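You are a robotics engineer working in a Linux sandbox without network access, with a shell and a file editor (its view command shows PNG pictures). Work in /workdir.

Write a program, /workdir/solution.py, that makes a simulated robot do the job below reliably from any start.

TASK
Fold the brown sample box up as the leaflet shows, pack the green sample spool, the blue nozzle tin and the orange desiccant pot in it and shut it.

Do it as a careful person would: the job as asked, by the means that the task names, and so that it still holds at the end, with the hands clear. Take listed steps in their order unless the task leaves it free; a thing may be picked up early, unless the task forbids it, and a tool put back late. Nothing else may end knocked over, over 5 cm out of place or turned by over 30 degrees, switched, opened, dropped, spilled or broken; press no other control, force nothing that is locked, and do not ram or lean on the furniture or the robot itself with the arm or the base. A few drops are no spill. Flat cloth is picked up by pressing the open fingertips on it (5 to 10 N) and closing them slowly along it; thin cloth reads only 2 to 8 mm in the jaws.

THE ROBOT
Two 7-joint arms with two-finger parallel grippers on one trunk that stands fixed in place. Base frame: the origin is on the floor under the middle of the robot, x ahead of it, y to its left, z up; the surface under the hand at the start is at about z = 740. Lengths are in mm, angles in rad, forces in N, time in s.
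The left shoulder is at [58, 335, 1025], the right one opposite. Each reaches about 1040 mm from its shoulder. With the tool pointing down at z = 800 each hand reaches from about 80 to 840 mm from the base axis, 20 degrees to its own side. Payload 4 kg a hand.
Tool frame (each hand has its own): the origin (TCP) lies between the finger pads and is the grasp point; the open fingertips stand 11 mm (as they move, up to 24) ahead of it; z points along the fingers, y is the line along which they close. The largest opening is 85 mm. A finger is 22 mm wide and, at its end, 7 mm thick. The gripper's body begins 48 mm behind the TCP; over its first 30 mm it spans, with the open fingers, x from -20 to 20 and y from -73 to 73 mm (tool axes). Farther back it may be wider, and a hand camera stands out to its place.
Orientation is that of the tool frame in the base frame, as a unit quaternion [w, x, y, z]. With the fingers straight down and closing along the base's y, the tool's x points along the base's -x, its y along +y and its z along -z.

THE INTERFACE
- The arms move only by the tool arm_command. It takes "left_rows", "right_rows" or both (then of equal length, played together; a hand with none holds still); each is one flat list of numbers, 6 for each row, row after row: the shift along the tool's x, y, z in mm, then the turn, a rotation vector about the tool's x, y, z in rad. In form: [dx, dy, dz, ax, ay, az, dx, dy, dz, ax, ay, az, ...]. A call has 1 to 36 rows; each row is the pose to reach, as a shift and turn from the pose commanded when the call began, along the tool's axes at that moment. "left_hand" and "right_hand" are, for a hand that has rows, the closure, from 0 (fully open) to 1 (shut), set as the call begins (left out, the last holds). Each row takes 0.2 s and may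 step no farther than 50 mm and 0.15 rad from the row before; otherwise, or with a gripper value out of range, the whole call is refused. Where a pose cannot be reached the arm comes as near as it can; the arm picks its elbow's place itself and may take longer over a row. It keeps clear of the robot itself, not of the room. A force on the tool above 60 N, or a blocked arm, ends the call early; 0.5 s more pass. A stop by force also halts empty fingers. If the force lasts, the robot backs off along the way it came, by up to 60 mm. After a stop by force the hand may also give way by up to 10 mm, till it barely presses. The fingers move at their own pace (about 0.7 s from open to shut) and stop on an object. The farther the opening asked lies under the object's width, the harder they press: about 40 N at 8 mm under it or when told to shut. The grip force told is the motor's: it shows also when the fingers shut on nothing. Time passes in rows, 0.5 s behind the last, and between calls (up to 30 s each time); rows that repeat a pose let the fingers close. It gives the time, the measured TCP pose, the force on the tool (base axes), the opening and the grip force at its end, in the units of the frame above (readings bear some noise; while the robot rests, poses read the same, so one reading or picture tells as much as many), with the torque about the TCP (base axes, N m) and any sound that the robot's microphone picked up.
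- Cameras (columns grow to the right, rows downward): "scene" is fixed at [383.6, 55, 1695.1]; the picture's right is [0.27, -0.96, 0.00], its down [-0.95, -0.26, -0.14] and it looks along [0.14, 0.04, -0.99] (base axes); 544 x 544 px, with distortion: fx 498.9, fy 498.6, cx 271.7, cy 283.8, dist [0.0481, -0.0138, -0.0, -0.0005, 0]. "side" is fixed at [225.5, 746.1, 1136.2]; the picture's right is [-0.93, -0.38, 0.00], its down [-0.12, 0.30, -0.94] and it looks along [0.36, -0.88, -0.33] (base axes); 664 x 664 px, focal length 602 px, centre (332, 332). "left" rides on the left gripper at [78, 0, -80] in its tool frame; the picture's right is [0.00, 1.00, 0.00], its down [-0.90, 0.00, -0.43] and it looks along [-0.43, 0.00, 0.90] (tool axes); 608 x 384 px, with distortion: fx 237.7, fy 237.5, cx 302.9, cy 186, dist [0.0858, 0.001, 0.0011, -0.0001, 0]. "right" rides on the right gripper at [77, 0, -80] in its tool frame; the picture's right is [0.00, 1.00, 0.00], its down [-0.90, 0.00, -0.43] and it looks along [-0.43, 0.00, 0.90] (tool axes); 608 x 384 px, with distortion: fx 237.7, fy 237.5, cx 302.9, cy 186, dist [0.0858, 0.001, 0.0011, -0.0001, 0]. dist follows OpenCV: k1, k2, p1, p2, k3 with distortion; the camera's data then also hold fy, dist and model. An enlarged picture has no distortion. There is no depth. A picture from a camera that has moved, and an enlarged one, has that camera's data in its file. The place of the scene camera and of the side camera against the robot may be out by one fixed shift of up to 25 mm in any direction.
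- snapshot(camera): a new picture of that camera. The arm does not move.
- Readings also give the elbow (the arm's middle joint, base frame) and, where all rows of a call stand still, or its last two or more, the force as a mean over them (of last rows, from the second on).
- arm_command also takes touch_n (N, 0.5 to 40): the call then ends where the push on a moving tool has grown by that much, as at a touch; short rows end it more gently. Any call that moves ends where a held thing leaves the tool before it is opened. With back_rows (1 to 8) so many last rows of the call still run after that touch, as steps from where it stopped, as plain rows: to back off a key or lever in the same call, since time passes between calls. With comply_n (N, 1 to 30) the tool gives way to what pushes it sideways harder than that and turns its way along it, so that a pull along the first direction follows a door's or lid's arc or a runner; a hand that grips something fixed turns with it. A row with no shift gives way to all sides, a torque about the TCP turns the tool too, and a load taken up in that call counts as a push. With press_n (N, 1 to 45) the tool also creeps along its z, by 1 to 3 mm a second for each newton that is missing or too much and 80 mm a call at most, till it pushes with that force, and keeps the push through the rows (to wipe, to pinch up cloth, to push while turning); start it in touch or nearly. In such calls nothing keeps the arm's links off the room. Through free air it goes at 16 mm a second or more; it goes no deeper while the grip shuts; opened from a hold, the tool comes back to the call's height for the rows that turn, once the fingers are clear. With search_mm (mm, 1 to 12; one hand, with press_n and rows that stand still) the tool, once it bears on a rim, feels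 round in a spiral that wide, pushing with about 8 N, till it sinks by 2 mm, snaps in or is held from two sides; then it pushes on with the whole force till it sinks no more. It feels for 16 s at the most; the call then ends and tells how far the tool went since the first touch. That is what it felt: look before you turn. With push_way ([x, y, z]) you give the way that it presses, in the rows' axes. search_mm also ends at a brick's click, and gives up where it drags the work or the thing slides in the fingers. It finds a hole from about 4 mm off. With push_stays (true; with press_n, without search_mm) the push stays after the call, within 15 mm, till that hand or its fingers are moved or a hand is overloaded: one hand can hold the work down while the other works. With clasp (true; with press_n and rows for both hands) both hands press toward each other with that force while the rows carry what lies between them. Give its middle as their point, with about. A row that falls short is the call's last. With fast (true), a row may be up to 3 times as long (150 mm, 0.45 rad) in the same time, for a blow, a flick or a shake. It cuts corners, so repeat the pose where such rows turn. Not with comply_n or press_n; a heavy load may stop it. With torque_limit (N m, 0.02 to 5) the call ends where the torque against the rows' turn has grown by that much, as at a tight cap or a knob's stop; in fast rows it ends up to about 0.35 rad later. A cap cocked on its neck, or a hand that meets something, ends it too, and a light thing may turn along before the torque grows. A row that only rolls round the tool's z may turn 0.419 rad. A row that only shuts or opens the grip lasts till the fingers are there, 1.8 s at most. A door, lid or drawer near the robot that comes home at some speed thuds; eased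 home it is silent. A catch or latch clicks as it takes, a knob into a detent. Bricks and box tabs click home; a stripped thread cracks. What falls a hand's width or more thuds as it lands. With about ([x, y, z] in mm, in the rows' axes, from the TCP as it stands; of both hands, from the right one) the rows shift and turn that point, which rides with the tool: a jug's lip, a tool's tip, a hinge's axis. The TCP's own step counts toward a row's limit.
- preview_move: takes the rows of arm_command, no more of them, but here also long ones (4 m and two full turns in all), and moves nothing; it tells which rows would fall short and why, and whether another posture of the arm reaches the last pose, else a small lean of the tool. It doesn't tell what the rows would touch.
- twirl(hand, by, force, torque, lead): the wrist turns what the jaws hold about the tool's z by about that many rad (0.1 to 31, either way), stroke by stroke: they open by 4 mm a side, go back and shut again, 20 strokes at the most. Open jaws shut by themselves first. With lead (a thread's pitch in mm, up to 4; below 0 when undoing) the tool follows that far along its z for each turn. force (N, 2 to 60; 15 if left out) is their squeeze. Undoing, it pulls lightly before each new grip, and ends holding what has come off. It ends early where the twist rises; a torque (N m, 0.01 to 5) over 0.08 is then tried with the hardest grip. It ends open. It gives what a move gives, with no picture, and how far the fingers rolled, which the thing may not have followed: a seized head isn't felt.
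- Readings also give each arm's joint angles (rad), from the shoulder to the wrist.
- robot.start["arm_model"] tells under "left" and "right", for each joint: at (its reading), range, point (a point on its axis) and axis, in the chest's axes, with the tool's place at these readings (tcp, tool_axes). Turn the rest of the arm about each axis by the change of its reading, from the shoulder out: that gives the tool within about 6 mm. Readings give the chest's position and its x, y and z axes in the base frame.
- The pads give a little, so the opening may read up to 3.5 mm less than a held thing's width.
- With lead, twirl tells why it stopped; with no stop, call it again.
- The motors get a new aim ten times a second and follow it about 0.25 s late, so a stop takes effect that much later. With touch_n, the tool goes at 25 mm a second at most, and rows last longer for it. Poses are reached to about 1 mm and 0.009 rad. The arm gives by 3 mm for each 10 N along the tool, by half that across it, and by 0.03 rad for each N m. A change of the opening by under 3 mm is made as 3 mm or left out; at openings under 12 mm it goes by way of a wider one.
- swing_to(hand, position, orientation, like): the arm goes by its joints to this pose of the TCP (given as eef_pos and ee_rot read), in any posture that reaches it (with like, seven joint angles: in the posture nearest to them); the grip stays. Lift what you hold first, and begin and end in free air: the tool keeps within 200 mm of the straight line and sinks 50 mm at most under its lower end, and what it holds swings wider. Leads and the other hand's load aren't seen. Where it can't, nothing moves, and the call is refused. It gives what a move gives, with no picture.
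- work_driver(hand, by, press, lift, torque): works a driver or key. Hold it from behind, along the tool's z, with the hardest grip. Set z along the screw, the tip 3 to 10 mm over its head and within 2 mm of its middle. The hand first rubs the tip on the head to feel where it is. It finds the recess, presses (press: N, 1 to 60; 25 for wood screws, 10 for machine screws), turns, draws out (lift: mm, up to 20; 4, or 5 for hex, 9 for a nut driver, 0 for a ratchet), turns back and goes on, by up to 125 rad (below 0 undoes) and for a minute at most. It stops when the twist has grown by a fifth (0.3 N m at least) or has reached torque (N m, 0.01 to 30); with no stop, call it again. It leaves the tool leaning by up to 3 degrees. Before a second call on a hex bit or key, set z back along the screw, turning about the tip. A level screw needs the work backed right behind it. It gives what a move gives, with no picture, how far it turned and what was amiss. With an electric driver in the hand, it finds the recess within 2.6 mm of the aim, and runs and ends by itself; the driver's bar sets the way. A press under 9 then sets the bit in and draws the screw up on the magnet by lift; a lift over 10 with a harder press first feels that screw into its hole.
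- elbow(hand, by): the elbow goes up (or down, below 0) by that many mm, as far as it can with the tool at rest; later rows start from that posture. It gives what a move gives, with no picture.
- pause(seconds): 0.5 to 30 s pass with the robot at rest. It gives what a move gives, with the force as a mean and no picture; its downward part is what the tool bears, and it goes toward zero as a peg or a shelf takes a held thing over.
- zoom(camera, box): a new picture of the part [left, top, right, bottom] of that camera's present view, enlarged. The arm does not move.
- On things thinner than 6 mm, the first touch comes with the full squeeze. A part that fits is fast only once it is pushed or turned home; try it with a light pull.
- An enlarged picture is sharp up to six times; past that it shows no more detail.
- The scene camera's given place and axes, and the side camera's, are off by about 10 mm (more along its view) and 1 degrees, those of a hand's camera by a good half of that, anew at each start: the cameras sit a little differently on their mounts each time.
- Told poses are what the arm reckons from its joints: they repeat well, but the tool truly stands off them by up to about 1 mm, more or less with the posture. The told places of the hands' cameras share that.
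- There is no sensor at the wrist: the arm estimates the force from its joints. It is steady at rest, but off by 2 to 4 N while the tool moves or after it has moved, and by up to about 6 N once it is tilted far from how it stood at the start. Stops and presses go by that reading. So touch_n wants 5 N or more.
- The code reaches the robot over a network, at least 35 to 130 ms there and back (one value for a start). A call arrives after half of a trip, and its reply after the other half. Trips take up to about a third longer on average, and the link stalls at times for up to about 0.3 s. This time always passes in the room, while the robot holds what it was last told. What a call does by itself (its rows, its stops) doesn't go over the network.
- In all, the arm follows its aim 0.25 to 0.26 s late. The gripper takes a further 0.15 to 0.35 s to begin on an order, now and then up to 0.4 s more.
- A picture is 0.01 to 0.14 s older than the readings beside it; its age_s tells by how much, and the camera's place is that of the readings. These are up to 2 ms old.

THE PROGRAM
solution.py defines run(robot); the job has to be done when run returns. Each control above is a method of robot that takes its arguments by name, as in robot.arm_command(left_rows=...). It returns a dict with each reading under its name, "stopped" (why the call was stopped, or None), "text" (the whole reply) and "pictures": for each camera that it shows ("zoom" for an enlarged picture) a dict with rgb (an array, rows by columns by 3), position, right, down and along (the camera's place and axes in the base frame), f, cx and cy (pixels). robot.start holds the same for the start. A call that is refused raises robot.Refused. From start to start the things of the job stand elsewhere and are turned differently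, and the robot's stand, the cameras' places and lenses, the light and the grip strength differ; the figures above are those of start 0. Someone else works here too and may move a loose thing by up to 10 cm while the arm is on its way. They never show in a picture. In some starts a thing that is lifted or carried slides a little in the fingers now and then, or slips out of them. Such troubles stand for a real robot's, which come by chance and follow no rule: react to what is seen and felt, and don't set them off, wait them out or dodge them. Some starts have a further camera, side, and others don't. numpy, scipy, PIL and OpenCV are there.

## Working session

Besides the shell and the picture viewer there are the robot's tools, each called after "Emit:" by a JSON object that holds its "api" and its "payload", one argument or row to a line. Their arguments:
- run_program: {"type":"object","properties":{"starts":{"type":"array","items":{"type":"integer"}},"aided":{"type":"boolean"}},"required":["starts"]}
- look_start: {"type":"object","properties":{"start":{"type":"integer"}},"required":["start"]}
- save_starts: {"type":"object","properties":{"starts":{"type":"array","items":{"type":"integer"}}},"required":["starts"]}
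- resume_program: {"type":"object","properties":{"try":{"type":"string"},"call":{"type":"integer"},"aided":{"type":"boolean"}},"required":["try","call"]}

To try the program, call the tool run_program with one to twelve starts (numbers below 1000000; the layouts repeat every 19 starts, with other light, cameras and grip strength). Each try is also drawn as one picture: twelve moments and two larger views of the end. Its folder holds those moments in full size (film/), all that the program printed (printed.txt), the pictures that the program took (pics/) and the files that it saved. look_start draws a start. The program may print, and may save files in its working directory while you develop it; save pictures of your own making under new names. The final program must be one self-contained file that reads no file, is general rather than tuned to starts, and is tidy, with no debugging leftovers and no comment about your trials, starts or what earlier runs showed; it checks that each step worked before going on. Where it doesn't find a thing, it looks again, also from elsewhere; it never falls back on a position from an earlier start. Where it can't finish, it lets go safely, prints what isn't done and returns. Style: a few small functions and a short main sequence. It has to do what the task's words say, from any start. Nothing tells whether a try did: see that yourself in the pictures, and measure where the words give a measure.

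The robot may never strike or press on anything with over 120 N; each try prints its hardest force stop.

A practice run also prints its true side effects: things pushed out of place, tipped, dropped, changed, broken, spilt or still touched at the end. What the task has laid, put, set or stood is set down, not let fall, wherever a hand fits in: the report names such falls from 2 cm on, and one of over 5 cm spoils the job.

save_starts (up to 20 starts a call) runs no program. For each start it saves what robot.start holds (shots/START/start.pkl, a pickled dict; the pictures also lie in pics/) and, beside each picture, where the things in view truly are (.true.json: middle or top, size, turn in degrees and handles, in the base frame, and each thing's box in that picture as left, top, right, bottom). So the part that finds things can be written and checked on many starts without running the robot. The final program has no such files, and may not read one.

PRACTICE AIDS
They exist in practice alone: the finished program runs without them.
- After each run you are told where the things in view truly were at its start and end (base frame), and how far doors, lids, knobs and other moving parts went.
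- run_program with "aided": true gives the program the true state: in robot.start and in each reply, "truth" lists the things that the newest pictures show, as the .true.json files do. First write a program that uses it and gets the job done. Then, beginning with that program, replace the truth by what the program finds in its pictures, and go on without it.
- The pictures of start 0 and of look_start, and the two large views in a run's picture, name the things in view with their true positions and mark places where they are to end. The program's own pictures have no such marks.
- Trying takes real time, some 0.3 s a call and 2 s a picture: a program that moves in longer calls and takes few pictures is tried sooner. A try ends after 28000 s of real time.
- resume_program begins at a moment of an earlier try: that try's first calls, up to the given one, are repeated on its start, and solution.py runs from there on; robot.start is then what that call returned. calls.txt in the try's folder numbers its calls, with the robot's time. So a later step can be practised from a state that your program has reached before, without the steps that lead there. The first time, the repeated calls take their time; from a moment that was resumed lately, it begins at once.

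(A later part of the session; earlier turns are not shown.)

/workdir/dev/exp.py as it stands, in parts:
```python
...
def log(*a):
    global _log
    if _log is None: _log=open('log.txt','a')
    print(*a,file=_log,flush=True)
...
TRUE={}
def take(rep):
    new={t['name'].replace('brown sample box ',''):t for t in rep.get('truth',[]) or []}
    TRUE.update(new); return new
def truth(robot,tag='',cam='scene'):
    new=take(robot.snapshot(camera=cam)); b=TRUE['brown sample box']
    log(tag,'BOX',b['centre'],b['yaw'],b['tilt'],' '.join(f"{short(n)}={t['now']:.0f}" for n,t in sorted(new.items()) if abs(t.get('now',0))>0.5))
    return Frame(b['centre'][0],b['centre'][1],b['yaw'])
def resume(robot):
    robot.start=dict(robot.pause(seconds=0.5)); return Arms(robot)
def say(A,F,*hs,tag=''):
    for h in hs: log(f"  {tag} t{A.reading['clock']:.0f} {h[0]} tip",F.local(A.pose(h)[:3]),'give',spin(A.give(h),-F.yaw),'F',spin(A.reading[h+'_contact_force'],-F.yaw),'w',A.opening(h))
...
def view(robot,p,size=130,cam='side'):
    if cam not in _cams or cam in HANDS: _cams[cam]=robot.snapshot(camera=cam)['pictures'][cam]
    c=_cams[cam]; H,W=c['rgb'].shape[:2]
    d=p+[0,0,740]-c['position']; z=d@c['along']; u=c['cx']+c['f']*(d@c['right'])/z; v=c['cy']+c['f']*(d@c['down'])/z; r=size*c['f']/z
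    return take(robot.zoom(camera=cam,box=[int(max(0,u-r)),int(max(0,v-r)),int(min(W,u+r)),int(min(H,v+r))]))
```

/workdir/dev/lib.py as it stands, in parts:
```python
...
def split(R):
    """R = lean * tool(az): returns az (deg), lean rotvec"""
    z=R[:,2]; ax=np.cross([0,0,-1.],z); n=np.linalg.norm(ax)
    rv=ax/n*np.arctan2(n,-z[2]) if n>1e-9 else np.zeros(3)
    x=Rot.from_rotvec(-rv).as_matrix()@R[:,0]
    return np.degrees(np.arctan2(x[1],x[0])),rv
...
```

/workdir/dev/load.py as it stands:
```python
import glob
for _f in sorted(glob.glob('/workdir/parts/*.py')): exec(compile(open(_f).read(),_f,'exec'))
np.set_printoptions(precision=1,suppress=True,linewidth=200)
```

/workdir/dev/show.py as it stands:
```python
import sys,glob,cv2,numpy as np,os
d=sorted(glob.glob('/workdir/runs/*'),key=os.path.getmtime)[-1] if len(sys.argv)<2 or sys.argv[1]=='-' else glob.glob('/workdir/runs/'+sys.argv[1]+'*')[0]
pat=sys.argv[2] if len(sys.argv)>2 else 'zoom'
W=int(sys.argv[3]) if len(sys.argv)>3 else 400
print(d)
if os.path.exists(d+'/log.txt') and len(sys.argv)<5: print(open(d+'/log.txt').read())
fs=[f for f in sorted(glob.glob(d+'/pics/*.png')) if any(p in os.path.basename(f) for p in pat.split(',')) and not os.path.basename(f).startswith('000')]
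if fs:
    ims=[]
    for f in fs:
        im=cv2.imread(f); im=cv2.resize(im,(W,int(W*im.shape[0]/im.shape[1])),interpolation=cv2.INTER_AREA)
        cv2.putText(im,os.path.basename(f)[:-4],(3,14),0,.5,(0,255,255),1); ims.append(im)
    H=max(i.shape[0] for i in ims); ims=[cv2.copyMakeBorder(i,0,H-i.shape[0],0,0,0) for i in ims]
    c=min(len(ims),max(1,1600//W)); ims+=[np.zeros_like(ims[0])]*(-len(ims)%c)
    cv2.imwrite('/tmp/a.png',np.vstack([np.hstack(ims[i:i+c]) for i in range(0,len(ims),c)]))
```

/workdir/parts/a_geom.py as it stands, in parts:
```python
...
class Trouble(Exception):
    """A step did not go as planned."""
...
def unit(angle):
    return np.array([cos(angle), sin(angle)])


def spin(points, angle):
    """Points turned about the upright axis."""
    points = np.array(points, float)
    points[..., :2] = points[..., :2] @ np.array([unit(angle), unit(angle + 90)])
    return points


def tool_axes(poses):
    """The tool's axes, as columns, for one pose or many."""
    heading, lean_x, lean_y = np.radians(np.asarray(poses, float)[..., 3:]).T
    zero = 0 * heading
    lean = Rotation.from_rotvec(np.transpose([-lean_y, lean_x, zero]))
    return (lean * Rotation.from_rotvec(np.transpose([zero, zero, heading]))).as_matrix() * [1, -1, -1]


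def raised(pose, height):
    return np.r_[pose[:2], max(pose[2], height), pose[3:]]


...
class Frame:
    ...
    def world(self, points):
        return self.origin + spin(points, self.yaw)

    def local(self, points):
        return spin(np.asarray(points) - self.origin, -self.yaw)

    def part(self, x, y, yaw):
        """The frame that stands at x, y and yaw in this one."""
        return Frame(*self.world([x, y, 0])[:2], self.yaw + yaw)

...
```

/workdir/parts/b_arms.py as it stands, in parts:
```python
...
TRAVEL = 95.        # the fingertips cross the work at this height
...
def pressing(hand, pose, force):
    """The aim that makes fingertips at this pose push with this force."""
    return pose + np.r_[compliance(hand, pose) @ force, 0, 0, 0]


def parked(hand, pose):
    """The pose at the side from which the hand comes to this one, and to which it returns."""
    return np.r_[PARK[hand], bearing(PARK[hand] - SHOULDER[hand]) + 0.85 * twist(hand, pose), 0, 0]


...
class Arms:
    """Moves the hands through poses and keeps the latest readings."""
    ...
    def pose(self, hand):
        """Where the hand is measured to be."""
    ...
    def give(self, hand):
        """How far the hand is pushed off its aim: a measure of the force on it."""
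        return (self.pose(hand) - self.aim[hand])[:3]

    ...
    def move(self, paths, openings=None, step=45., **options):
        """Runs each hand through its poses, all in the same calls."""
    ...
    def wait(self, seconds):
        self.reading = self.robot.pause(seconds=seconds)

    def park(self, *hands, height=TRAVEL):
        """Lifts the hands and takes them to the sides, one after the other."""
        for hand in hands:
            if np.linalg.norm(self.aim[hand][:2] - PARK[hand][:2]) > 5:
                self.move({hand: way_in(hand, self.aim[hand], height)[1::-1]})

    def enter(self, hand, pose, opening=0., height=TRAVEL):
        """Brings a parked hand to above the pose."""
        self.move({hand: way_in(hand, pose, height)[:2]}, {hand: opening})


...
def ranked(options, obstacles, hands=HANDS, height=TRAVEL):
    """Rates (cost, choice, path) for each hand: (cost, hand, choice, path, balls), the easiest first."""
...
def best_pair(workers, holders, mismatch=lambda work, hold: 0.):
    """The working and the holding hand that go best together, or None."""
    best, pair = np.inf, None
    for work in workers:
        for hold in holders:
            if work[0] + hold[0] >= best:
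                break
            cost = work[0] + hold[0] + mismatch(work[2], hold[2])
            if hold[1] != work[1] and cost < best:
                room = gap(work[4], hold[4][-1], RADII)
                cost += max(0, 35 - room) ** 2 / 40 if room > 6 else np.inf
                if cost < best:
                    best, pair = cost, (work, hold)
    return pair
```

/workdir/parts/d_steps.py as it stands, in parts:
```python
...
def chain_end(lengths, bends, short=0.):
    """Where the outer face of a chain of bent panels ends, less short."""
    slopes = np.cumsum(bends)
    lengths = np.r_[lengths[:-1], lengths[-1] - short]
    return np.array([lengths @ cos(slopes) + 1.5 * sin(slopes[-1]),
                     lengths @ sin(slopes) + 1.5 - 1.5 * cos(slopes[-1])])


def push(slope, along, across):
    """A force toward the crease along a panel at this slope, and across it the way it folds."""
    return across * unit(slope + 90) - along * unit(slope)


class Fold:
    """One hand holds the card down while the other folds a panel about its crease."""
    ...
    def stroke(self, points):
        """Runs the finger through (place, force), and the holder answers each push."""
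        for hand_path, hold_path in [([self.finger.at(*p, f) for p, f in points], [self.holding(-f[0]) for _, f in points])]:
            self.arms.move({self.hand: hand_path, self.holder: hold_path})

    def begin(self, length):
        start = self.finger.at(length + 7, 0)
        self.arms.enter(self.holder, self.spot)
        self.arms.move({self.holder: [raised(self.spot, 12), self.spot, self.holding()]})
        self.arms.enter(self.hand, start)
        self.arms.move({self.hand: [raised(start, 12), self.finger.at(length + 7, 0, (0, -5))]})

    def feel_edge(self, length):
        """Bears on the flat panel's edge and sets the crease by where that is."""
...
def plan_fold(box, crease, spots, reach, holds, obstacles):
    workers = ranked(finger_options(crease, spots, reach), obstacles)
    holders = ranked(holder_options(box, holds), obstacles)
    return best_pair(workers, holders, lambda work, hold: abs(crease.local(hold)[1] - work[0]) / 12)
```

Emit:
{"api": "resume_program", "payload": {
  "try": "032_start10",
  "call": 3,
  "aided": true
}}

```text
start 10: the program ran to its end; ended at 48 s after 35 calls; force stops 0; side effects: kit box is still touched; picture: runs/035_start10/film.png
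truly, at the start (base frame, mm): brown sample box middle [417.0, 4.0, 741.0], turned -88.0 degrees; green sample spool middle [490.0, 235.0, 752.0], turned 70.0 degrees; brown sample box inside top [419.0, 4.0, 743.0], turned -88.0 degrees; blue nozzle tin middle [339.0, -200.0, 750.0], turned 106.0 degrees; orange desiccant pot middle [449.0, -205.0, 754.0], turned -25.0 degrees; brown sample box left back ear middle [502.0, 119.0, 741.0], turned to 0.0 degrees (shut 90.0, open 0.0); brown sample box left lid wing middle [590.0, 112.0, 741.0], turned to 0.0 degrees (shut 90.0, open 0.0); brown sample box left side middle [413.0, 116.0, 741.0], turned to 0.0 degrees (shut 90.0, open 0.0); brown sample box right back ear middle [510.0, -105.0, 741.0], turned to 0.0 degrees (shut 90.0, open 0.0); brown sample box back wall middle [507.0, 7.0, 741.0], turned to -0.0 degrees (shut 90.0, open 0.0); brown sample box lid middle [591.0, 10.0, 741.0], turned to -0.0 degrees (shut 90.0, open 0.0); brown sample box right side middle [421.0, -108.0, 741.0], turned to 0.0 degrees (shut 90.0, open 0.0); brown sample box right lid wing middle [597.0, -92.0, 741.0], turned to 0.0 degrees (shut 90.0, open 0.0); brown sample box lid flap middle [671.0, 13.0, 741.0], turned to 0.0 degrees (shut 90.0, open 0.0); brown sample box right front ear middle [329.0, -111.0, 741.0], turned to -0.0 degrees (shut 90.0, open 0.0); brown sample box left front ear middle [322.0, 113.0, 741.0], turned to -0.0 degrees (shut 90.0, open 0.0)
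truly, at the end (base frame, mm): brown sample box middle [417.0, 4.0, 741.0], turned -88.0 degrees; green sample spool middle [490.0, 235.0, 752.0], turned 70.0 degrees; brown sample box inside top [418.0, 4.0, 743.0], turned -88.0 degrees; blue nozzle tin middle [339.0, -200.0, 750.0], turned 106.0 degrees; orange desiccant pot middle [449.0, -205.0, 754.0], turned -25.0 degrees; brown sample box right side middle [420.0, -104.0, 753.0], turned to 33.3 degrees (shut 90.0, open 0.0); brown sample box left side middle [413.0, 116.0, 742.0], turned to 0.1 degrees (shut 90.0, open 0.0); brown sample box right back ear middle [509.0, -101.0, 753.0], turned to 0.1 degrees (shut 90.0, open 0.0); brown sample box right front ear middle [329.0, -107.0, 753.0], turned to -0.0 degrees (shut 90.0, open 0.0); brown sample box back wall middle [506.0, 7.0, 741.0], turned to 0.1 degrees (shut 90.0, open 0.0); brown sample box front wall middle [327.0, 1.0, 742.0], turned to 0.0 degrees (shut 90.0, open 0.0); brown sample box left back ear middle [502.0, 119.0, 742.0], turned to 0.1 degrees (shut 90.0, open 0.0); brown sample box left front ear middle [322.0, 113.0, 742.0], turned to 0.0 degrees (shut 90.0, open 0.0); brown sample box wall top middle [303.0, 0.0, 742.0], turned to -0.0 degrees (shut 90.0, open 0.0); brown sample box inner wall middle [280.0, 0.0, 742.0], turned to -0.0 degrees (shut 90.0, open 0.0); brown sample box lid middle [591.0, 10.0, 742.0], turned to -0.1 degrees (shut 90.0, open 0.0)
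truly, parts that move: brown sample box left back ear turns from 90 (shut) to 0 (open) degrees: 0 at the start, 0 to 0.1 on the way, 0.1 at the end; brown sample box left lid wing turns from 90 (shut) to 0 (open) degrees: 0 at the start, 0 to 0 on the way, -0 at the end; brown sample box left side turns from 90 (shut) to 0 (open) degrees: 0 at the start, 0 to 0.1 on the way, 0.1 at the end; brown sample box right back ear turns from 90 (shut) to 0 (open) degrees: 0 at the start, 0 to 0.1 on the way, 0.1 at the end; brown sample box back wall turns from 90 (shut) to 0 (open) degrees: -0 at the start, -0 to 0.1 on the way, 0.1 at the end; brown sample box lid turns from 90 (shut) to 0 (open) degrees: -0 at the start, -0.1 to -0 on the way, -0.1 at the end; brown sample box right side turns from 90 (shut) to 0 (open) degrees: 0 at the start, 0 to 71.1 on the way, 33.3 at the end; brown sample box right lid wing turns from 90 (shut) to 0 (open) degrees: 0 at the start, 0 to 0 on the way, 0 at the end
```

```bash
cd /workdir && python dev/show.py - zoom 400
```

```text
/workdir/runs/035_start10
 BOX [417.0, 4.0, 741.0] -88.0 0 
[(np.float64(3.4267317342620975), 'right', (0, 0, (0, 0))), (np.float64(2.299557320561149), 'left', array([415.3,  54. ,   2.5]))] [[415.3  54.    2.5   2.    0.    0. ]]
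   t26 r tip [150.1   0.2   0.1] give [-1.1  1.   2.5] F [0.5 0.6 6.5] w 0.0
   t26 l tip [-49.7   1.1   2.4] give [ 4.4  5.9 16. ] F [ 0.7  2.7 28.2] w 0.0
   t27 r tip [143.2   0.1   0.3] give [6.6 0.4 1.8] F [10.7  0.   4.7] w 0.0
   t27 l tip [-49.7   1.1   2.4] give [-4.1  5.5 14.6] F [-10.9   1.1  29.7] w 0.0
[90.9  0.   0. ]
   t28 r tip [142.1  -0.1   9.3] give [ 7.3 -0.3 -1.2] F [ 8.3  0.1 -2.4] w 0.0
1.1999999999999993 3 clock: 27.9
15 12.9
 BOX [417.0, 4.0, 741.0] -88.0 0 
   t30 r tip [142.9   0.    0.2] give [7.  0.2 1.7] F [12.4 -0.4  4.3] w 0.0
   t30 l tip [-49.7   1.1   2.4] give [-4.1  5.5 14.6] F [-10.9   2.2  29.7] w 0.0
[90.6  0.   0. ]
   t32 r tip [141.9  -0.1   9.1] give [ 7.4 -0.3 -1.4] F [ 8.4  1.2 -1.6] w 0.0
1.1999999999999993 3 clock: 31.7
15 12.9
 BOX [417.0, 4.0, 741.0] -88.0 0 
   t34 r tip [143.2  -0.4   0.1] give [ 7.6 -0.2  1.6] F [12.3  1.2  1.4] w 0.0
   t34 l tip [-49.7   1.1   2.4] give [-4.2  5.5 14.6] F [-11.5   1.8  29.1] w 0.0
[90.9  0.   0. ]
   t36 r tip [137.9  -0.4  20.4] give [ 7.  -0.5  0. ] F [ 9.2 -0.6  1. ] w 0.0
1.6000000000000014 5 clock: 35.9
30 29.3
 BOX [417.0, 4.0, 741.0] -88.0 0 RS=9
   t38 r tip [142.3   0.    0. ] give [6.3 0.2 1.5] F [10.   2.6  2.8] w 0.0
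   t38 l tip [-49.7   1.1   2.4] give [-4.1  5.5 14.6] F [-12.4   1.1  30.1] w 0.0
[90.  0.  0.]
   t40 r tip [127.3   0.2  27.2] give [ 2.6  0.6 -0.5] F [ 4.8  0.8 -1.1] w 0.0
2.0 7 clock: 40.5
45 54.3
 BOX [417.0, 4.0, 741.0] -88.0 0 RS=23
   t44 r tip [139.6  -0.1   0.6] give [7.2 0.1 2.1] F [13.1  0.6  4.8] w 0.0
   t44 l tip [-49.6   1.1   2.4] give [-4.1  5.4 14.6] F [-11.6  -0.6  28.4] w 0.0
[87.3  0.   0. ]
   t46 r tip [116.6  -1.1  32.7] give [ 1.5 -0.2 -0.5] F [2.8 1.7 0.1] w 0.0
2.3999999999999986 9 clock: 46.4
60 71.1
 BOX [417.0, 4.0, 741.0] -88.0 0 RS=33
```

```bash
cd /workdir && cat > solution.py <<'EOF'
import sys; sys.path.insert(0,'/workdir/dev')
from exp import *
def run(robot):
    A=resume(robot); F=truth(robot)
    obs=np.array([[490,235,12,30],[339,-200,10,35],[449,-205,14,20.]])
    L=41.3
    for name,C,holds in (('left side',F.part(-91.5,0,180),[(50,y) for y in (-30,0,30)]),('right side',F.part(91.5,0,0),[(-50,y) for y in (-30,0,30)])):
        plan=plan_fold(F,C,(0,-30,30),[(L+7,0),(-30,20)],holds,obs); log([p[:3] for p in plan],plan[1][3])
        f=Fold(A,C,plan); f.begin(L); h=f.hand; say(A,F,h,f.holder)
        for top in (60,):
            f.feel_edge(L); say(A,F,h,f.holder); log(F.local(f.finger.crease.origin))
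            pts=[(chain_end([L],[s]), push(s, PINCH, min(s / 6 - 2, 3))) for s in np.arange(0, top + 1, 7.5)]
            t=A.reading['clock']; f.stroke(pts); say(A,F,h); log(A.reading['clock']-t, len(pts), A.reading['text'][:200].split('\n')[0])
            T=view(robot,C.world([L,0,0]),90,'scene'); log(top,T.get(name,{}).get('now'))
            f.stroke([((L+7,pts[-1][0][1]),(0,0)),((L+7,8),(0,0)),((L+7,0),(0,-5))]); truth(robot)
        A.park(h); A.move({f.holder:[f.spot]}); A.park(f.holder); F=truth(robot)
EOF
```

```text
(no output)
```

Emit:
{"api": "resume_program", "payload": {
  "try": "032_start10",
  "call": 3,
  "aided": true
}}

```text
start 10: the program ran to its end; ended at 63 s after 31 calls; force stops 0; side effects: none; picture: runs/036_start10/film.png
truly, at the start (base frame, mm): brown sample box middle [417.0, 4.0, 741.0], turned -88.0 degrees; green sample spool middle [490.0, 235.0, 752.0], turned 70.0 degrees; brown sample box inside top [419.0, 4.0, 743.0], turned -88.0 degrees; blue nozzle tin middle [339.0, -200.0, 750.0], turned 106.0 degrees; orange desiccant pot middle [449.0, -205.0, 754.0], turned -25.0 degrees; brown sample box left back ear middle [502.0, 119.0, 741.0], turned to 0.0 degrees (shut 90.0, open 0.0); brown sample box left lid wing middle [590.0, 112.0, 741.0], turned to 0.0 degrees (shut 90.0, open 0.0); brown sample box left side middle [413.0, 116.0, 741.0], turned to 0.0 degrees (shut 90.0, open 0.0); brown sample box right back ear middle [510.0, -105.0, 741.0], turned to 0.0 degrees (shut 90.0, open 0.0); brown sample box back wall middle [507.0, 7.0, 741.0], turned to -0.0 degrees (shut 90.0, open 0.0); brown sample box lid middle [591.0, 10.0, 741.0], turned to -0.0 degrees (shut 90.0, open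 0.0); brown sample box right side middle [421.0, -108.0, 741.0], turned to 0.0 degrees (shut 90.0, open 0.0); brown sample box right lid wing middle [597.0, -92.0, 741.0], turned to 0.0 degrees (shut 90.0, open 0.0); brown sample box lid flap middle [671.0, 13.0, 741.0], turned to 0.0 degrees (shut 90.0, open 0.0); brown sample box right front ear middle [329.0, -111.0, 741.0], turned to -0.0 degrees (shut 90.0, open 0.0); brown sample box left front ear middle [322.0, 113.0, 741.0], turned to -0.0 degrees (shut 90.0, open 0.0)
truly, at the end (base frame, mm): brown sample box middle [416.0, 3.0, 741.0], turned -88.0 degrees; green sample spool middle [490.0, 235.0, 752.0], turned 70.0 degrees; brown sample box inside top [418.0, 4.0, 743.0], turned -88.0 degrees; blue nozzle tin middle [339.0, -200.0, 750.0], turned 106.0 degrees; orange desiccant pot middle [449.0, -205.0, 754.0], turned -25.0 degrees; yellow cloth middle [512.0, 529.0, 758.0], its own corners [[441.0, 600.0, 743.0], [511.0, 522.0, 743.0], [637.0, 484.0, 743.0], [444.0, 516.0, 743.0]], 25% lying open; planet carrier middle [569.0, -546.0, 758.0], turned -81.0 degrees; brown sample box right front ear middle [329.0, -109.0, 751.0], turned to 0.0 degrees (shut 90.0, open 0.0); brown sample box left front ear middle [321.0, 110.0, 751.0], turned to -0.0 degrees (shut 90.0, open 0.0); brown sample box left side middle [412.0, 113.0, 751.0], turned to 27.6 degrees (shut 90.0, open 0.0); brown sample box right side middle [420.0, -106.0, 751.0], turned to 27.2 degrees (shut 90.0, open 0.0); ring gear middle [529.0, -672.0, 754.0], turned -108.0 degrees; brown sample box left back ear middle [501.0, 116.0, 751.0], turned to 0.1 degrees (shut 90.0, open 0.0); brown sample box right back ear middle [509.0,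 -103.0, 751.0], turned to 0.1 degrees (shut 90.0, open 0.0); brown sample box left lid wing middle [589.0, 112.0, 742.0], turned to -0.0 degrees (shut 90.0, open 0.0); brown sample box right lid wing middle [597.0, -92.0, 742.0], turned to 0.0 degrees (shut 90.0, open 0.0)
truly, parts that move: brown sample box left back ear turns from 90 (shut) to 0 (open) degrees: 0 at the start, 0 to 0.1 on the way, 0.1 at the end; brown sample box left lid wing turns from 90 (shut) to 0 (open) degrees: 0 at the start, 0 to 0 on the way, -0 at the end; brown sample box left side turns from 90 (shut) to 0 (open) degrees: 0 at the start, 0 to 61.4 on the way, 27.6 at the end; brown sample box right back ear turns from 90 (shut) to 0 (open) degrees: 0 at the start, 0 to 0.1 on the way, 0.1 at the end; brown sample box back wall turns from 90 (shut) to 0 (open) degrees: -0 at the start, -0 to 0.1 on the way, 0 at the end; brown sample box lid turns from 90 (shut) to 0 (open) degrees: -0 at the start, -0.1 to -0 on the way, -0 at the end; brown sample box right side turns from 90 (shut) to 0 (open) degrees: 0 at the start, 0 to 60.5 on the way, 27.2 at the end; brown sample box right lid wing turns from 90 (shut) to 0 (open) degrees: 0 at the start, 0 to 0 on the way, 0 at the end
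```

```bash
cd /workdir && python dev/show.py - zoom 400; cat runs/036*/calls.txt | head -20
```

```text
/workdir/runs/036_start10
 BOX [417.0, 4.0, 741.0] -88.0 0 
[(np.float64(3.5209119703634144), 'left', (0, 0, (0, 0))), (np.float64(2.334027484605838), 'right', array([418.7, -46. ,   2.5]))] [[418.7 -46.    2.5   2.    0.    0. ]]
   t26 l tip [-150.4   -0.8   -0.2] give [0.8 0.  2.2] F [-0.5 -0.5  6.3] w 0.0
   t26 r tip [50.6  1.9  2.6] give [-3.3  7.  16.5] F [-2.5  2.2 24.2] w 0.0
   t27 l tip [-143.2   -0.1   -0.1] give [-6.6 -0.1  1.3] F [-11.9   1.1   4.5] w 0.0
   t27 r tip [50.6  1.8  2.5] give [ 5.3  6.5 15. ] F [10.4  2.5 26.1] w 0.0
[-90.9  -0.    0. ]
   t29 l tip [-122.4    0.1   36.2] give [-3.5  0.9  2.8] F [-8.3  2.1  9.5] w 0.0
2.3999999999999986 9 clock: 29.4
60 61.4
 BOX [417.0, 4.0, 741.0] -88.0 0 LS=28
 BOX [416.0, 3.0, 741.0] -88.0 0 LS=28
[(np.float64(3.4267317342620975), 'right', (0, 0, (0, 0))), (np.float64(2.4632729286237844), 'left', array([384.3,  51.9,   2.5]))] [[384.3  51.9   2.5  47.    0.    0. ]]
   t50 r tip [149.5   1.2  -0.1] give [-0.7  1.1  2.3] F [ 1.1 -0.3  3.7] w 0.0
   t50 l tip [-50.1 -29.6   2.4] give [ 4.   4.8 15.3] F [-0.4  0.8 28. ] w 0.0
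   t51 r tip [143.    0.7   0.2] give [ 7.4 -0.1  1.7] F [10.7  0.7  3.4] w 0.0
   t51 l tip [-50.2 -29.6   2.4] give [-4.5  4.2 13.8] F [-13.    1.4  29.5] w 0.0
[90.7  1.   0. ]
   t53 r tip [123.2   0.7  36. ] give [4.7 0.7 2.8] F [6.2 0.4 4.8] w 0.0
2.3999999999999986 9 clock: 53.0
60 60.5
 BOX [416.0, 3.0, 741.0] -88.0 0 LS=28 RS=27
 BOX [416.0, 3.0, 741.0] -88.0 0 LS=28 RS=27

1 2.5 s arm_command
2 4.8 s arm_command
3 4.8 s snapshot
4 6.0 s pause
5 6.1 s snapshot
6 11.3 s arm_command
7 14.7 s arm_command
8 16.1 s arm_command
9 21.0 s arm_command
10 24.8 s arm_command
11 26.0 s arm_command
12 27.0 s arm_command
13 29.4 s arm_command
14 29.5 s snapshot
15 29.6 s zoom
16 30.8 s arm_command
17 30.9 s snapshot
18 34.1 s arm_command
19 35.7 s arm_command
20 38.8 s arm_command
```

```bash
cd /workdir
tail -2 runs/036*/calls.txt; cat > solution.py <<'EOF'
import sys; sys.path.insert(0,'/workdir/dev')
from exp import *
def run(robot):
    A=resume(robot); F=truth(robot)
    obs=np.array([[490,235,12,30],[339,-200,10,35],[449,-205,14,20.]])
    L=41.3
    for name,C,holds,tests in (('left side',F.part(-91.5,0,180),[(55,y) for y in (-30,0,30)],[(140,5,5),(145,6,5),(150,8,5),(150,14,5),(155,20,5)]),):
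        plan=plan_fold(F,C,(0,-30,30),[(L+7,0),(-30,20)],holds,obs); log([p[:3] for p in plan])
        f=Fold(A,C,plan); f.begin(L); h=f.hand
        first=25
        for top,force,hold in tests:
            pts=[]
            for s in np.linspace(first,top,10):
                place=chain_end([L],[s])-[0,9] if s<90 else chain_end([L],[s],8)
                pts.append((np.maximum(place,[-np.inf,1]),push(s,4*max(0,cos(s)),4 if s<top-5 else force)))
            f.stroke(pts); A.wait(hold); say(A,F,h); truth(robot,f'{top} {force} {hold} in'); view(robot,C.world([0,0,20]),110)
            f.stroke([(p,(0,0)) for p,_ in pts[:2:-1]]+[((30,30),(0,0))]); A.wait(1); truth(robot,'  out'); first=60
        A.park(h); A.move({f.holder:[f.spot]}); A.park(f.holder); F=truth(robot)
EOF
```

```text
33 63.1 s arm_command
34 63.2 s snapshot
```

Emit:
{"api": "resume_program", "payload": {
  "try": "036_start10",
  "call": 34,
  "aided": true
}}

```text
start 10: the program ran to its end; ended at 146 s after 46 calls; force stops 0; side effects: none; picture: runs/037_start10/film.png
truly, at the start (base frame, mm): brown sample box middle [417.0, 4.0, 741.0], turned -88.0 degrees; green sample spool middle [490.0, 235.0, 752.0], turned 70.0 degrees; brown sample box inside top [419.0, 4.0, 743.0], turned -88.0 degrees; blue nozzle tin middle [339.0, -200.0, 750.0], turned 106.0 degrees; orange desiccant pot middle [449.0, -205.0, 754.0], turned -25.0 degrees; brown sample box left back ear middle [502.0, 119.0, 741.0], turned to 0.0 degrees (shut 90.0, open 0.0); brown sample box left lid wing middle [590.0, 112.0, 741.0], turned to 0.0 degrees (shut 90.0, open 0.0); brown sample box left side middle [413.0, 116.0, 741.0], turned to 0.0 degrees (shut 90.0, open 0.0); brown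 sample box right back ear middle [510.0, -105.0, 741.0], turned to 0.0 degrees (shut 90.0, open 0.0); brown sample box back wall middle [507.0, 7.0, 741.0], turned to -0.0 degrees (shut 90.0, open 0.0); brown sample box lid middle [591.0, 10.0, 741.0], turned to -0.0 degrees (shut 90.0, open 0.0); brown sample box right side middle [421.0, -108.0, 741.0], turned to 0.0 degrees (shut 90.0, open 0.0); brown sample box right lid wing middle [597.0, -92.0, 741.0], turned to 0.0 degrees (shut 90.0, open 0.0); brown sample box lid flap middle [671.0, 13.0, 741.0], turned to 0.0 degrees (shut 90.0, open 0.0); brown sample box right front ear middle [329.0, -111.0, 741.0], turned to -0.0 degrees (shut 90.0, open 0.0); brown sample box left front ear middle [322.0, 113.0, 741.0], turned to -0.0 degrees (shut 90.0, open 0.0)
truly, at the end (base frame, mm): brown sample box middle [416.0, 3.0, 741.0], turned -88.0 degrees; green sample spool middle [490.0, 235.0, 752.0], turned 70.0 degrees; brown sample box inside top [417.0, 3.0, 743.0], turned -88.0 degrees; blue nozzle tin middle [339.0, -200.0, 750.0], turned 106.0 degrees; orange desiccant pot middle [449.0, -205.0, 754.0], turned -25.0 degrees; yellow cloth middle [512.0, 529.0, 758.0], its own corners [[441.0, 600.0, 743.0], [511.0, 522.0, 743.0], [637.0, 484.0, 743.0], [444.0, 516.0, 743.0]], 25% lying open; brown sample box left front ear middle [327.0, 107.0, 763.0], turned to -41.7 degrees (shut 90.0, open 0.0); brown sample box right front ear middle [328.0, -109.0, 751.0], turned to 0.0 degrees (shut 90.0, open 0.0); brown sample box right side middle [420.0, -107.0, 751.0], turned to 27.2 degrees (shut 90.0, open 0.0); brown sample box left side middle [413.0, 93.0, 762.0], turned to 95.1 degrees (shut 90.0, open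 0.0); ring gear middle [529.0, -672.0, 754.0], turned -108.0 degrees; brown sample box left back ear middle [495.0, 111.0, 763.0], turned to -41.7 degrees (shut 90.0, open 0.0); brown sample box right back ear middle [509.0, -103.0, 751.0], turned to 0.1 degrees (shut 90.0, open 0.0); brown sample box left lid wing middle [589.0, 112.0, 742.0], turned to -0.0 degrees (shut 90.0, open 0.0); brown sample box right lid wing middle [596.0, -93.0, 742.0], turned to -0.0 degrees (shut 90.0, open 0.0); brown sample box front wall middle [326.0, 0.0, 742.0], turned to 0.1 degrees (shut 90.0, open 0.0)
truly, parts that move: brown sample box left back ear turns from 90 (shut) to 0 (open) degrees: 0 at the start, -75.6 to 0.1 on the way, -41.7 at the end; brown sample box left lid wing turns from 90 (shut) to 0 (open) degrees: 0 at the start, 0 to 0 on the way, -0 at the end; brown sample box left side turns from 90 (shut) to 0 (open) degrees: 0 at the start, 0 to 159.7 on the way, 95.1 at the end; brown sample box right back ear turns from 90 (shut) to 0 (open) degrees: 0 at the start, 0 to 0.1 on the way, 0.1 at the end; brown sample box back wall turns from 90 (shut) to 0 (open) degrees: -0 at the start, -0 to 0.2 on the way, 0 at the end; brown sample box lid turns from 90 (shut) to 0 (open) degrees: -0 at the start, -0.1 to -0 on the way, -0 at the end; brown sample box right side turns from 90 (shut) to 0 (open) degrees: 0 at the start, 0 to 60.5 on the way, 27.2 at the end; brown sample box right lid wing turns from 90 (shut) to 0 (open) degrees: 0 at the start, 0 to 0 on the way, -0 at the end
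```

```bash
cd /workdir && python dev/show.py - zoom 400
```

```text
/workdir/runs/037_start10
 BOX [416.0, 3.0, 741.0] -88.0 0 LS=28 RS=27
[(np.float64(3.5271867389497094), 'left', (0, 0, (0, 0))), (np.float64(2.3117992336446767), 'right', array([417.9, -52. ,   2.5]))]
   t84 l tip [-79.   -1.1  24.9] give [-2.9 -0.7  2.4] F [-5.4  0.7  5.4] w 0.0
140 5 5 in BOX [416.0, 3.0, 741.0] -88.0 0 LBE=-7 LFE=-7 LS=138 RS=27
  out BOX [416.0, 3.0, 741.0] -88.0 0 LBE=-1 LFE=-1 LS=80 RS=27
   t98 l tip [-76.3  -0.8  22.4] give [-2.2 -0.2  2.7] F [-5.2  0.4  9. ] w 0.0
145 6 5 in BOX [416.0, 3.0, 741.0] -88.0 0 LBE=-21 LFE=-21 LS=144 RS=27
  out BOX [416.0, 3.0, 741.0] -88.0 0 LBE=-8 LFE=-8 LS=85 RS=27
   t110 l tip [-74.3  -0.6  20. ] give [-2.1  0.3  3.7] F [-5.3  2.1 10.3] w 0.0
150 8 5 in BOX [416.0, 3.0, 741.0] -88.0 0 LBE=-38 LFE=-38 LS=149 RS=27
  out BOX [416.0, 3.0, 741.0] -88.0 0 LBE=-17 LFE=-17 LS=88 RS=27
   t122 l tip [-72.3  -0.6  17.3] give [-1.7  1.   3.3] F [-4.3  1.7  7.7] w 0.0
150 14 5 in BOX [416.0, 3.0, 741.0] -88.0 0 LBE=-58 LFE=-58 LS=154 RS=27
  out BOX [416.0, 3.0, 741.0] -88.0 0 LBE=-30 LFE=-30 LS=92 RS=27
   t135 l tip [-71.1  -1.   14. ] give [-2.3  1.5  5.5] F [-7.2  1.6 12.4] w 0.0
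155 20 5 in BOX [416.0, 4.0, 741.0] -88.0 0 LBE=-76 LFE=-76 LS=160 RS=27
  out BOX [416.0, 4.0, 741.0] -88.0 0 LBE=-42 LFE=-42 LS=95 RS=27
 BOX [416.0, 3.0, 741.0] -88.0 0 LBE=-42 LFE=-42 LS=95 RS=27
```

```bash
cd /workdir
cat > parts/d_steps.py <<'EOF'
# ---------------------------------------------------------------- folding

HOLD = 32.          # N with which one hand holds the card down
BEAR = 15.          # N with which the other bears on an edge, so that friction lifts it
SET = 5.            # s for which a crease is held overbent, so that it stays


def chain_end(lengths, bends, short=0.):
    """Where the outer face of a chain of bent panels ends, less short: (out from the crease, up)."""
    slopes = np.cumsum(bends)
    lengths = np.r_[lengths[:-1], lengths[-1] - short]
    return np.array([lengths @ cos(slopes) + 1.5 * sin(slopes[-1]),
                     lengths @ sin(slopes) + 1.5 - 1.5 * cos(slopes[-1])])


def push(slope, along, across):
    """A force toward the crease along a panel at this slope, and across it the way it folds."""
    return across * unit(slope + 90) - along * unit(slope)


def holder_options(box, spots):
    """Ways to press on the card; the hand leans only along its narrow side."""
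    for spot, heading, lean in itertools.product(spots, range(0, 360, 45), (0, -10, 10, -20, 20)):
        point = [*spot, 2.5 + FINGER * abs(sin(lean))]
        yield 0., None, [box.pose(point, heading, lean * unit(heading))]


class Team:
    """One hand holds the card down, and answers each push, while the other works on it."""

    def __init__(self, arms, scene, options, holds, mismatch=lambda work, hold: 0., height=TRAVEL):
        obstacles = scene.obstacles()
        pair = best_pair(ranked(options, obstacles, height=height),
                         ranked(holder_options(scene.box, holds), obstacles, height=height), mismatch)
        if pair is None:
            raise Trouble('no room for both hands')
        (_, self.hand, self.choice, self.path, _), (_, self.holder, _, (self.spot,), _) = pair
        self.arms, self.height = arms, height

    def holding(self, force=(0, 0, 0)):
        return pressing(self.holder, self.spot, [-force[0], -force[1], -HOLD])

    def begin(self, opening=0.):
        self.arms.enter(self.holder, self.spot, 0, self.height)
        self.arms.move({self.holder: [raised(self.spot, 12), self.spot, self.holding()]})
        self.arms.enter(self.hand, self.path[0], opening, self.height)

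    def stroke(self, steps, opening=None):
        """Runs the working hand through (pose, force)."""
        turns = lambda pose: 360 * np.round((self.path[0][3] - pose[3]) / 360)
        work = [pressing(self.hand, pose + [0, 0, 0, turns(pose), 0, 0], force) for pose, force in steps]
        self.arms.move({self.hand: work, self.holder: [self.holding(force) for _, force in steps]},
                       None if opening is None else {self.hand: opening})

    def end(self):
        self.arms.park(self.hand, height=self.height)
        self.arms.move({self.holder: [self.spot]})
        self.arms.park(self.holder, height=self.height)


def at_crease(crease, choice, place, force=(0, 0)):
    """The pose and force for shut fingers whose inner lower edge is at place, (out, up) from the crease."""
    spot, heading, lean = choice
    axes = tool_axes([0, 0, 0, heading, *lean])
    tip = [place[0], spot, place[1] + 7 * abs(axes[2, 1])] + FINGER * axes[:, 0] * np.sign(axes[0, 0])
    return crease.pose(tip, heading, lean), spin([force[0], 0, force[1]], crease.yaw)


class Fold(Team):
    """Folds a chain of panels about a crease whose frame has x pointing out along the flat card."""

    def __init__(self, arms, scene, crease, lengths, spots, holds, end):
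        self.crease, self.lengths, self.length = crease, lengths, sum(lengths)
        reach = [(self.length + 7, 0), (self.length / 2, self.length / 2), chain_end(lengths, end, 8)]
        choices = itertools.product(spots, (0, 180), itertools.product((0, -8), (0, -12, 12, -22, 22)))
        options = [(abs(choice[0] - spots[0]) / 25 - choice[2][0] / 2, choice,
                    [at_crease(crease, choice, place)[0] for place in reach]) for choice in choices]
        super().__init__(arms, scene, options, holds, lambda work, hold: abs(crease.local(hold[:3])[1] - work[0]) / 12)

    def trace(self, points):
        self.stroke([at_crease(self.crease, self.choice, *point) for point in points])

    def miss(self, place):
        """How far the fingers are measured to stand off this place, out and up."""
        wanted = at_crease(self.crease, self.choice, place)[0]
        return spin((self.arms.pose(self.hand) - wanted)[:3], -self.crease.yaw)[[0, 2]]

    def feel_edge(self, force):
        """Bears on the flat panel's edge and sets the crease by where that is."""
        start = self.length + 7
        self.trace([((start, 10),), ((start, 0), (0, -5))])
        for _ in range(3):
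            self.trace([((self.length, 0), (-force, -5))] * 2)
            miss = self.miss((self.length, 0))[0]
            self.crease = self.crease.part(miss, 0, 0)
            if abs(miss) < 2:
                return
        raise Trouble('no edge where the panel should end')

    def lift(self, shares, slope):
        """Lifts the edge by friction up to this slope, which leaves it standing off the table."""
        for force in (BEAR, BEAR + 3, BEAR + 6):
            self.feel_edge(force)
            points = [(chain_end(self.lengths, np.multiply(shares, s)), push(s, force, min(s / 6 - 2, 3)))
                      for s in np.arange(0, slope + 1, 5)]
            self.trace(points)
            held = np.linalg.norm(self.arms.give(self.hand)) > 3
            self.arms.wait(2)
            (out, up), far = points[-1][0], self.length + 7
            self.trace([((out + 10, up + 2),), ((far, up * 0.7),), ((far, 1),)])
            if held:
                return
        raise Trouble('the edge slips off the fingers')

    def bend(self, shapes, grip, force=4.):
        """Pushes the panels through these shapes, reaching grip past the edge, and holds the last."""
        points = []
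        for bends in shapes:
            slope = sum(bends)
            place = chain_end(self.lengths, bends, grip * (slope >= 90)) - [0, grip * (slope < 90)]
            points.append((np.maximum(place, [-np.inf, 1]), push(slope, 4 * max(0, cos(slope)), 4)))
        self.trace(points + [(points[-1][0], push(slope, 0, force))])
        self.arms.wait(SET)
        self.trace([(place,) for place, _ in points[:len(points) // 4:-1]])


def fold_side(arms, scene, side):
    crease = scene.box.part(91.5 * side, 0, 90 - 90 * side)
    fold = Fold(arms, scene, crease, [41.3], (0, -30, 30), [(-55 * side, y) for y in (-30, 0, 30)], [149])
    fold.begin()
    fold.lift([1], 60)
    fold.bend(np.linspace(20, 149, 12)[:, None], 8, 8)
    fold.end()


def ear_sweep(box, side, end, choice):
    """Shut fingers swing an ear round from outside: poses and forces."""
    heading, lean = choice
    axes = tool_axes([0, 0, 0, heading, *lean])
    for angle in np.linspace(-35, 140, 15):
        along, out = np.array([-side * sin(angle), end * cos(angle), 0]), np.array([side * cos(angle), end * sin(angle), 0])
        thick = 1.5 + abs(out @ axes[:, :2]) @ [FINGER, 7] + 28 * max(0, out @ axes[:, 2])
        tip = [92.5 * side, 65.7 * end, 14] + 32 * along + thick * out
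        yield box.pose(tip, heading, lean), spin(-2 * out, box.yaw)


def fold_ears(arms, scene, side, ends=(-1, 1)):
    leans = [(0, 0)] + [lean * unit(way) for lean in (10, 20) for way in range(0, 360, 45)]
    options = [(0., choice, [pose for end in ends for pose, _ in list(ear_sweep(scene.box, side, end, choice))[::2]])
               for choice in itertools.product(range(0, 360, 45), leans)]
    team = Team(arms, scene, options, [(-55 * side, y) for y in (-30, 0, 30)])
    team.begin()
    for end in ends:
        steps = list(ear_sweep(scene.box, side, end, team.choice))
        team.stroke([(raised(steps[0][0], 62), [0, 0, 0])] + steps)
        arms.wait(SET)
        team.stroke([(pose, [0, 0, 0]) for pose, _ in steps[:6:-1]] + [(raised(steps[7][0], 62), [0, 0, 0])])
    team.end()


FRONT = [41.1, 6.8, 38.1]       # the front wall, its top and the inner wall


def raise_front(arms, scene):
    shapes = [(0, 15, 3), (0, 24, 6), (8, 32, 10), (20, 38, 13), (35, 40, 13), (50, 40, 13), (70, 36, 12), (92, 32, 8)]
    fold = Fold(arms, scene, scene.box.part(0, -69, -90), FRONT, (0, -20, 20), [(x, 45) for x in (-30, 0, 30)], shapes[-1])
    fold.begin()
    fold.lift((0, 0.7, 0.3), 65)
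    fold.bend(shapes, 16)
    fold.trace([((60, 50),)])
    fold.end()
EOF
python - <<'EOF'
s=open('/workdir/parts/b_arms.py').read()
s=s.replace("mismatch(work[2], hold[2])","mismatch(work[2], hold[3][0])")
open('/workdir/parts/b_arms.py','w').write(s)
EOF
cat >> dev/exp.py <<'EOF'
class Aided:
    """Stands in for the vision."""
    def __init__(s,robot): s.robot=robot; take(robot.start); s.look()
    def look(s,tag=''):
        s.box=truth(s.robot,tag); return s.box
    def obstacles(s):
        return np.array([[*t['centre'][:2],t['centre'][2]-740,np.hypot(*t['size'][:2])/2*(0.75 if 'tin' not in n else 1)] for n,t in TRUE.items() if any(k in n for k in ('spool','tin','pot'))]+[[0,0,-999,1]])
EOF
cat > solution.py <<'EOF'
import sys; sys.path.insert(0,'/workdir/dev')
from exp import *
def run(robot):
    A=Arms(robot); A.park('left','right',height=200); S=Aided(robot)
    for side in (-1,1): fold_side(A,S,side); S.look('side')
    for side in (1,-1): fold_ears(A,S,side); S.look('ears')
    raise_front(A,S); S.look('front'); view(robot,S.box.world([0,0,20]),150)
EOF
```

```text
(no output)
```

Emit:
{"api": "run_program", "payload": {
  "starts": [10],
  "aided": true
}}

```text
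start 10: the program crashed; ended at 168 s after 57 calls; force stops 1, the hardest at 60 N; side effects: kit box is still touched; kit box left back ear is still touched; picture: runs/038_start10/film.png
truly, at the start (base frame, mm): brown sample box middle [417.0, 4.0, 741.0], turned -88.0 degrees; green sample spool middle [490.0, 235.0, 752.0], turned 70.0 degrees; brown sample box inside top [419.0, 4.0, 743.0], turned -88.0 degrees; blue nozzle tin middle [339.0, -200.0, 750.0], turned 106.0 degrees; orange desiccant pot middle [449.0, -205.0, 754.0], turned -25.0 degrees; brown sample box left back ear middle [502.0, 119.0, 741.0], turned to 0.0 degrees (shut 90.0, open 0.0); brown sample box left lid wing middle [590.0, 112.0, 741.0], turned to 0.0 degrees (shut 90.0, open 0.0); brown sample box left side middle [413.0, 116.0, 741.0], turned to 0.0 degrees (shut 90.0, open 0.0); brown sample box right back ear middle [510.0, -105.0, 741.0], turned to 0.0 degrees (shut 90.0, open 0.0); brown sample box back wall middle [507.0, 7.0, 741.0], turned to -0.0 degrees (shut 90.0, open 0.0); brown sample box lid middle [591.0, 10.0, 741.0], turned to -0.0 degrees (shut 90.0, open 0.0); brown sample box right side middle [421.0, -108.0, 741.0], turned to 0.0 degrees (shut 90.0, open 0.0); brown sample box right lid wing middle [597.0, -92.0, 741.0], turned to 0.0 degrees (shut 90.0, open 0.0); brown sample box lid flap middle [671.0, 13.0, 741.0], turned to 0.0 degrees (shut 90.0, open 0.0); brown sample box right front ear middle [329.0, -111.0, 741.0], turned to -0.0 degrees (shut 90.0, open 0.0); brown sample box left front ear middle [322.0, 113.0, 741.0], turned to -0.0 degrees (shut 90.0, open 0.0)
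truly, at the end (base frame, mm): brown sample box middle [396.0, -18.0, 741.0], turned -79.0 degrees; green sample spool middle [490.0, 235.0, 752.0], turned 70.0 degrees; brown sample box inside top [398.0, -17.0, 743.0], turned -79.0 degrees; blue nozzle tin middle [339.0, -200.0, 750.0], turned 106.0 degrees; orange desiccant pot middle [449.0, -205.0, 754.0], turned -25.0 degrees; brown sample box left back ear middle [459.0, 68.0, 763.0], turned to 58.0 degrees (shut 90.0, open 0.0); brown sample box right side middle [414.0, -112.0, 762.0], turned to 78.2 degrees (shut 90.0, open 0.0); brown sample box right back ear middle [476.0, -76.0, 766.0], turned to 86.5 degrees (shut 90.0, open 0.0); brown sample box back wall middle [484.0, -1.0, 742.0], turned to 0.1 degrees (shut 90.0, open 0.0); brown sample box right front ear middle [341.0, -100.0, 767.0], turned to 81.2 degrees (shut 90.0, open 0.0); brown sample box left lid wing middle [550.0, 116.0, 742.0], turned to -0.0 degrees (shut 90.0, open 0.0); brown sample box left side middle [378.0, 73.0, 762.0], turned to 87.6 degrees (shut 90.0, open 0.0); brown sample box front wall middle [308.0, -35.0, 742.0], turned to 0.1 degrees (shut 90.0, open 0.0); brown sample box lid middle [567.0, 15.0, 742.0], turned to -0.1 degrees (shut 90.0, open 0.0); brown sample box wall top middle [284.0, -39.0, 742.0], turned to 1.1 degrees (shut 90.0, open 0.0); brown sample box left front ear middle [309.0, 36.0, 763.0], turned to 67.7 degrees (shut 90.0, open 0.0)
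truly, parts that move: brown sample box left back ear turns from 90 (shut) to 0 (open) degrees: 0 at the start, -27.9 to 72.8 on the way, 58 at the end; brown sample box left lid wing turns from 90 (shut) to 0 (open) degrees: 0 at the start, 0 to 0 on the way, -0 at the end; brown sample box left side turns from 90 (shut) to 0 (open) degrees: 0 at the start, 0 to 146.4 on the way, 87.6 at the end; brown sample box right back ear turns from 90 (shut) to 0 (open) degrees: 0 at the start, -28.2 to 149.5 on the way, 86.5 at the end; brown sample box back wall turns from 90 (shut) to 0 (open) degrees: -0 at the start, -0 to 0.2 on the way, 0.1 at the end; brown sample box lid turns from 90 (shut) to 0 (open) degrees: -0 at the start, -0.1 to -0 on the way, -0.1 at the end; brown sample box right side turns from 90 (shut) to 0 (open) degrees: 0 at the start, 0 to 146.6 on the way, 78.2 at the end; brown sample box right lid wing turns from 90 (shut) to 0 (open) degrees: 0 at the start, 0 to 0 on the way, 0 at the end
Traceback (most recent call last):
  File "solution.py", line 6, in run
    for side in (1,-1): fold_ears(A,S,side); S.look('ears')
                        ~~~~~~~~~^^^^^^^^^^
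  File "/workdir/parts/d_steps.py", line 157, in fold_ears
    team.stroke([(pose, [0, 0, 0]) for pose, _ in steps[:6:-1]] + [(raised(steps[7][0], 62), [0, 0, 0])])
    ~~~~~~~~~~~^^^^^^^^^^^^^^^^^^^^^^^^^^^^^^^^^^^^^^^^^^^^^^^^^^^^^^^^^^^^^^^^^^^^^^^^^^^^^^^^^^^^^^^^^^
  File "/workdir/parts/d_steps.py", line 52, in stroke
    self.arms.move({self.hand: work, self.holder: [self.holding(force) for _, force in steps]},
    ~~~~~~~~~~~~~~^^^^^^^^^^^^^^^^^^^^^^^^^^^^^^^^^^^^^^^^^^^^^^^^^^^^^^^^^^^^^^^^^^^^^^^^^^^^^
  File "/workdir/parts/b_arms.py", line 123, in move
    raise Trouble(self.reading['stopped'] or 'a pose is out of reach')
load.Trouble: stopped in row 4 (right hand): the force on the tool passed its limit at 60 N (the readings are from after the stop); the commanded pose is now the measured one
```

```bash
cd /workdir && python dev/show.py - zoom 600; tail -2 $(ls -d runs/* | tail -1)/calls.txt
```

```text
/workdir/runs/038_start10
 BOX [417.0, 4.0, 741.0] -88.0 0 
side BOX [416.0, 4.0, 741.0] -88.0 0 LBE=-12 LFE=-12 LS=85
side BOX [416.0, 4.0, 741.0] -88.0 0 LBE=-12 LFE=-12 LS=85 RBE=-12 RFE=-12 RS=85
ears BOX [416.0, 4.0, 741.0] -88.0 0 LBE=-12 LFE=-12 LS=85 RBE=87 RFE=81 RS=78

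56 166.3 s pause
57 167.6 s arm_command
```

```bash
cd /workdir && ls runs/038_start10/film; sed -n 36,57p runs/038_start10/calls.txt | tr '\n' ';'
```

```text
00_0s.png
01_10s.png
02_32s.png
03_42s.png
04_57s.png
05_68s.png
06_87s.png
07_98s.png
08_119s.png
09_135s.png
10_153s.png
11_168s.png
36 96.6 s arm_command;37 98.0 s arm_command;38 101.2 s arm_command;39 105.9 s arm_command;40 111.5 s pause;41 114.1 s arm_command;42 119.0 s arm_command;43 124.5 s pause;44 127.2 s arm_command;45 129.8 s arm_command;46 131.3 s arm_command;47 134.9 s arm_command;48 135.0 s snapshot;49 138.5 s arm_command;50 139.9 s arm_command;51 142.9 s arm_command;52 146.9 s arm_command;53 152.5 s pause;54 155.9 s arm_command;55 160.7 s arm_command;56 166.3 s pause;57 167.6 s arm_command;
```

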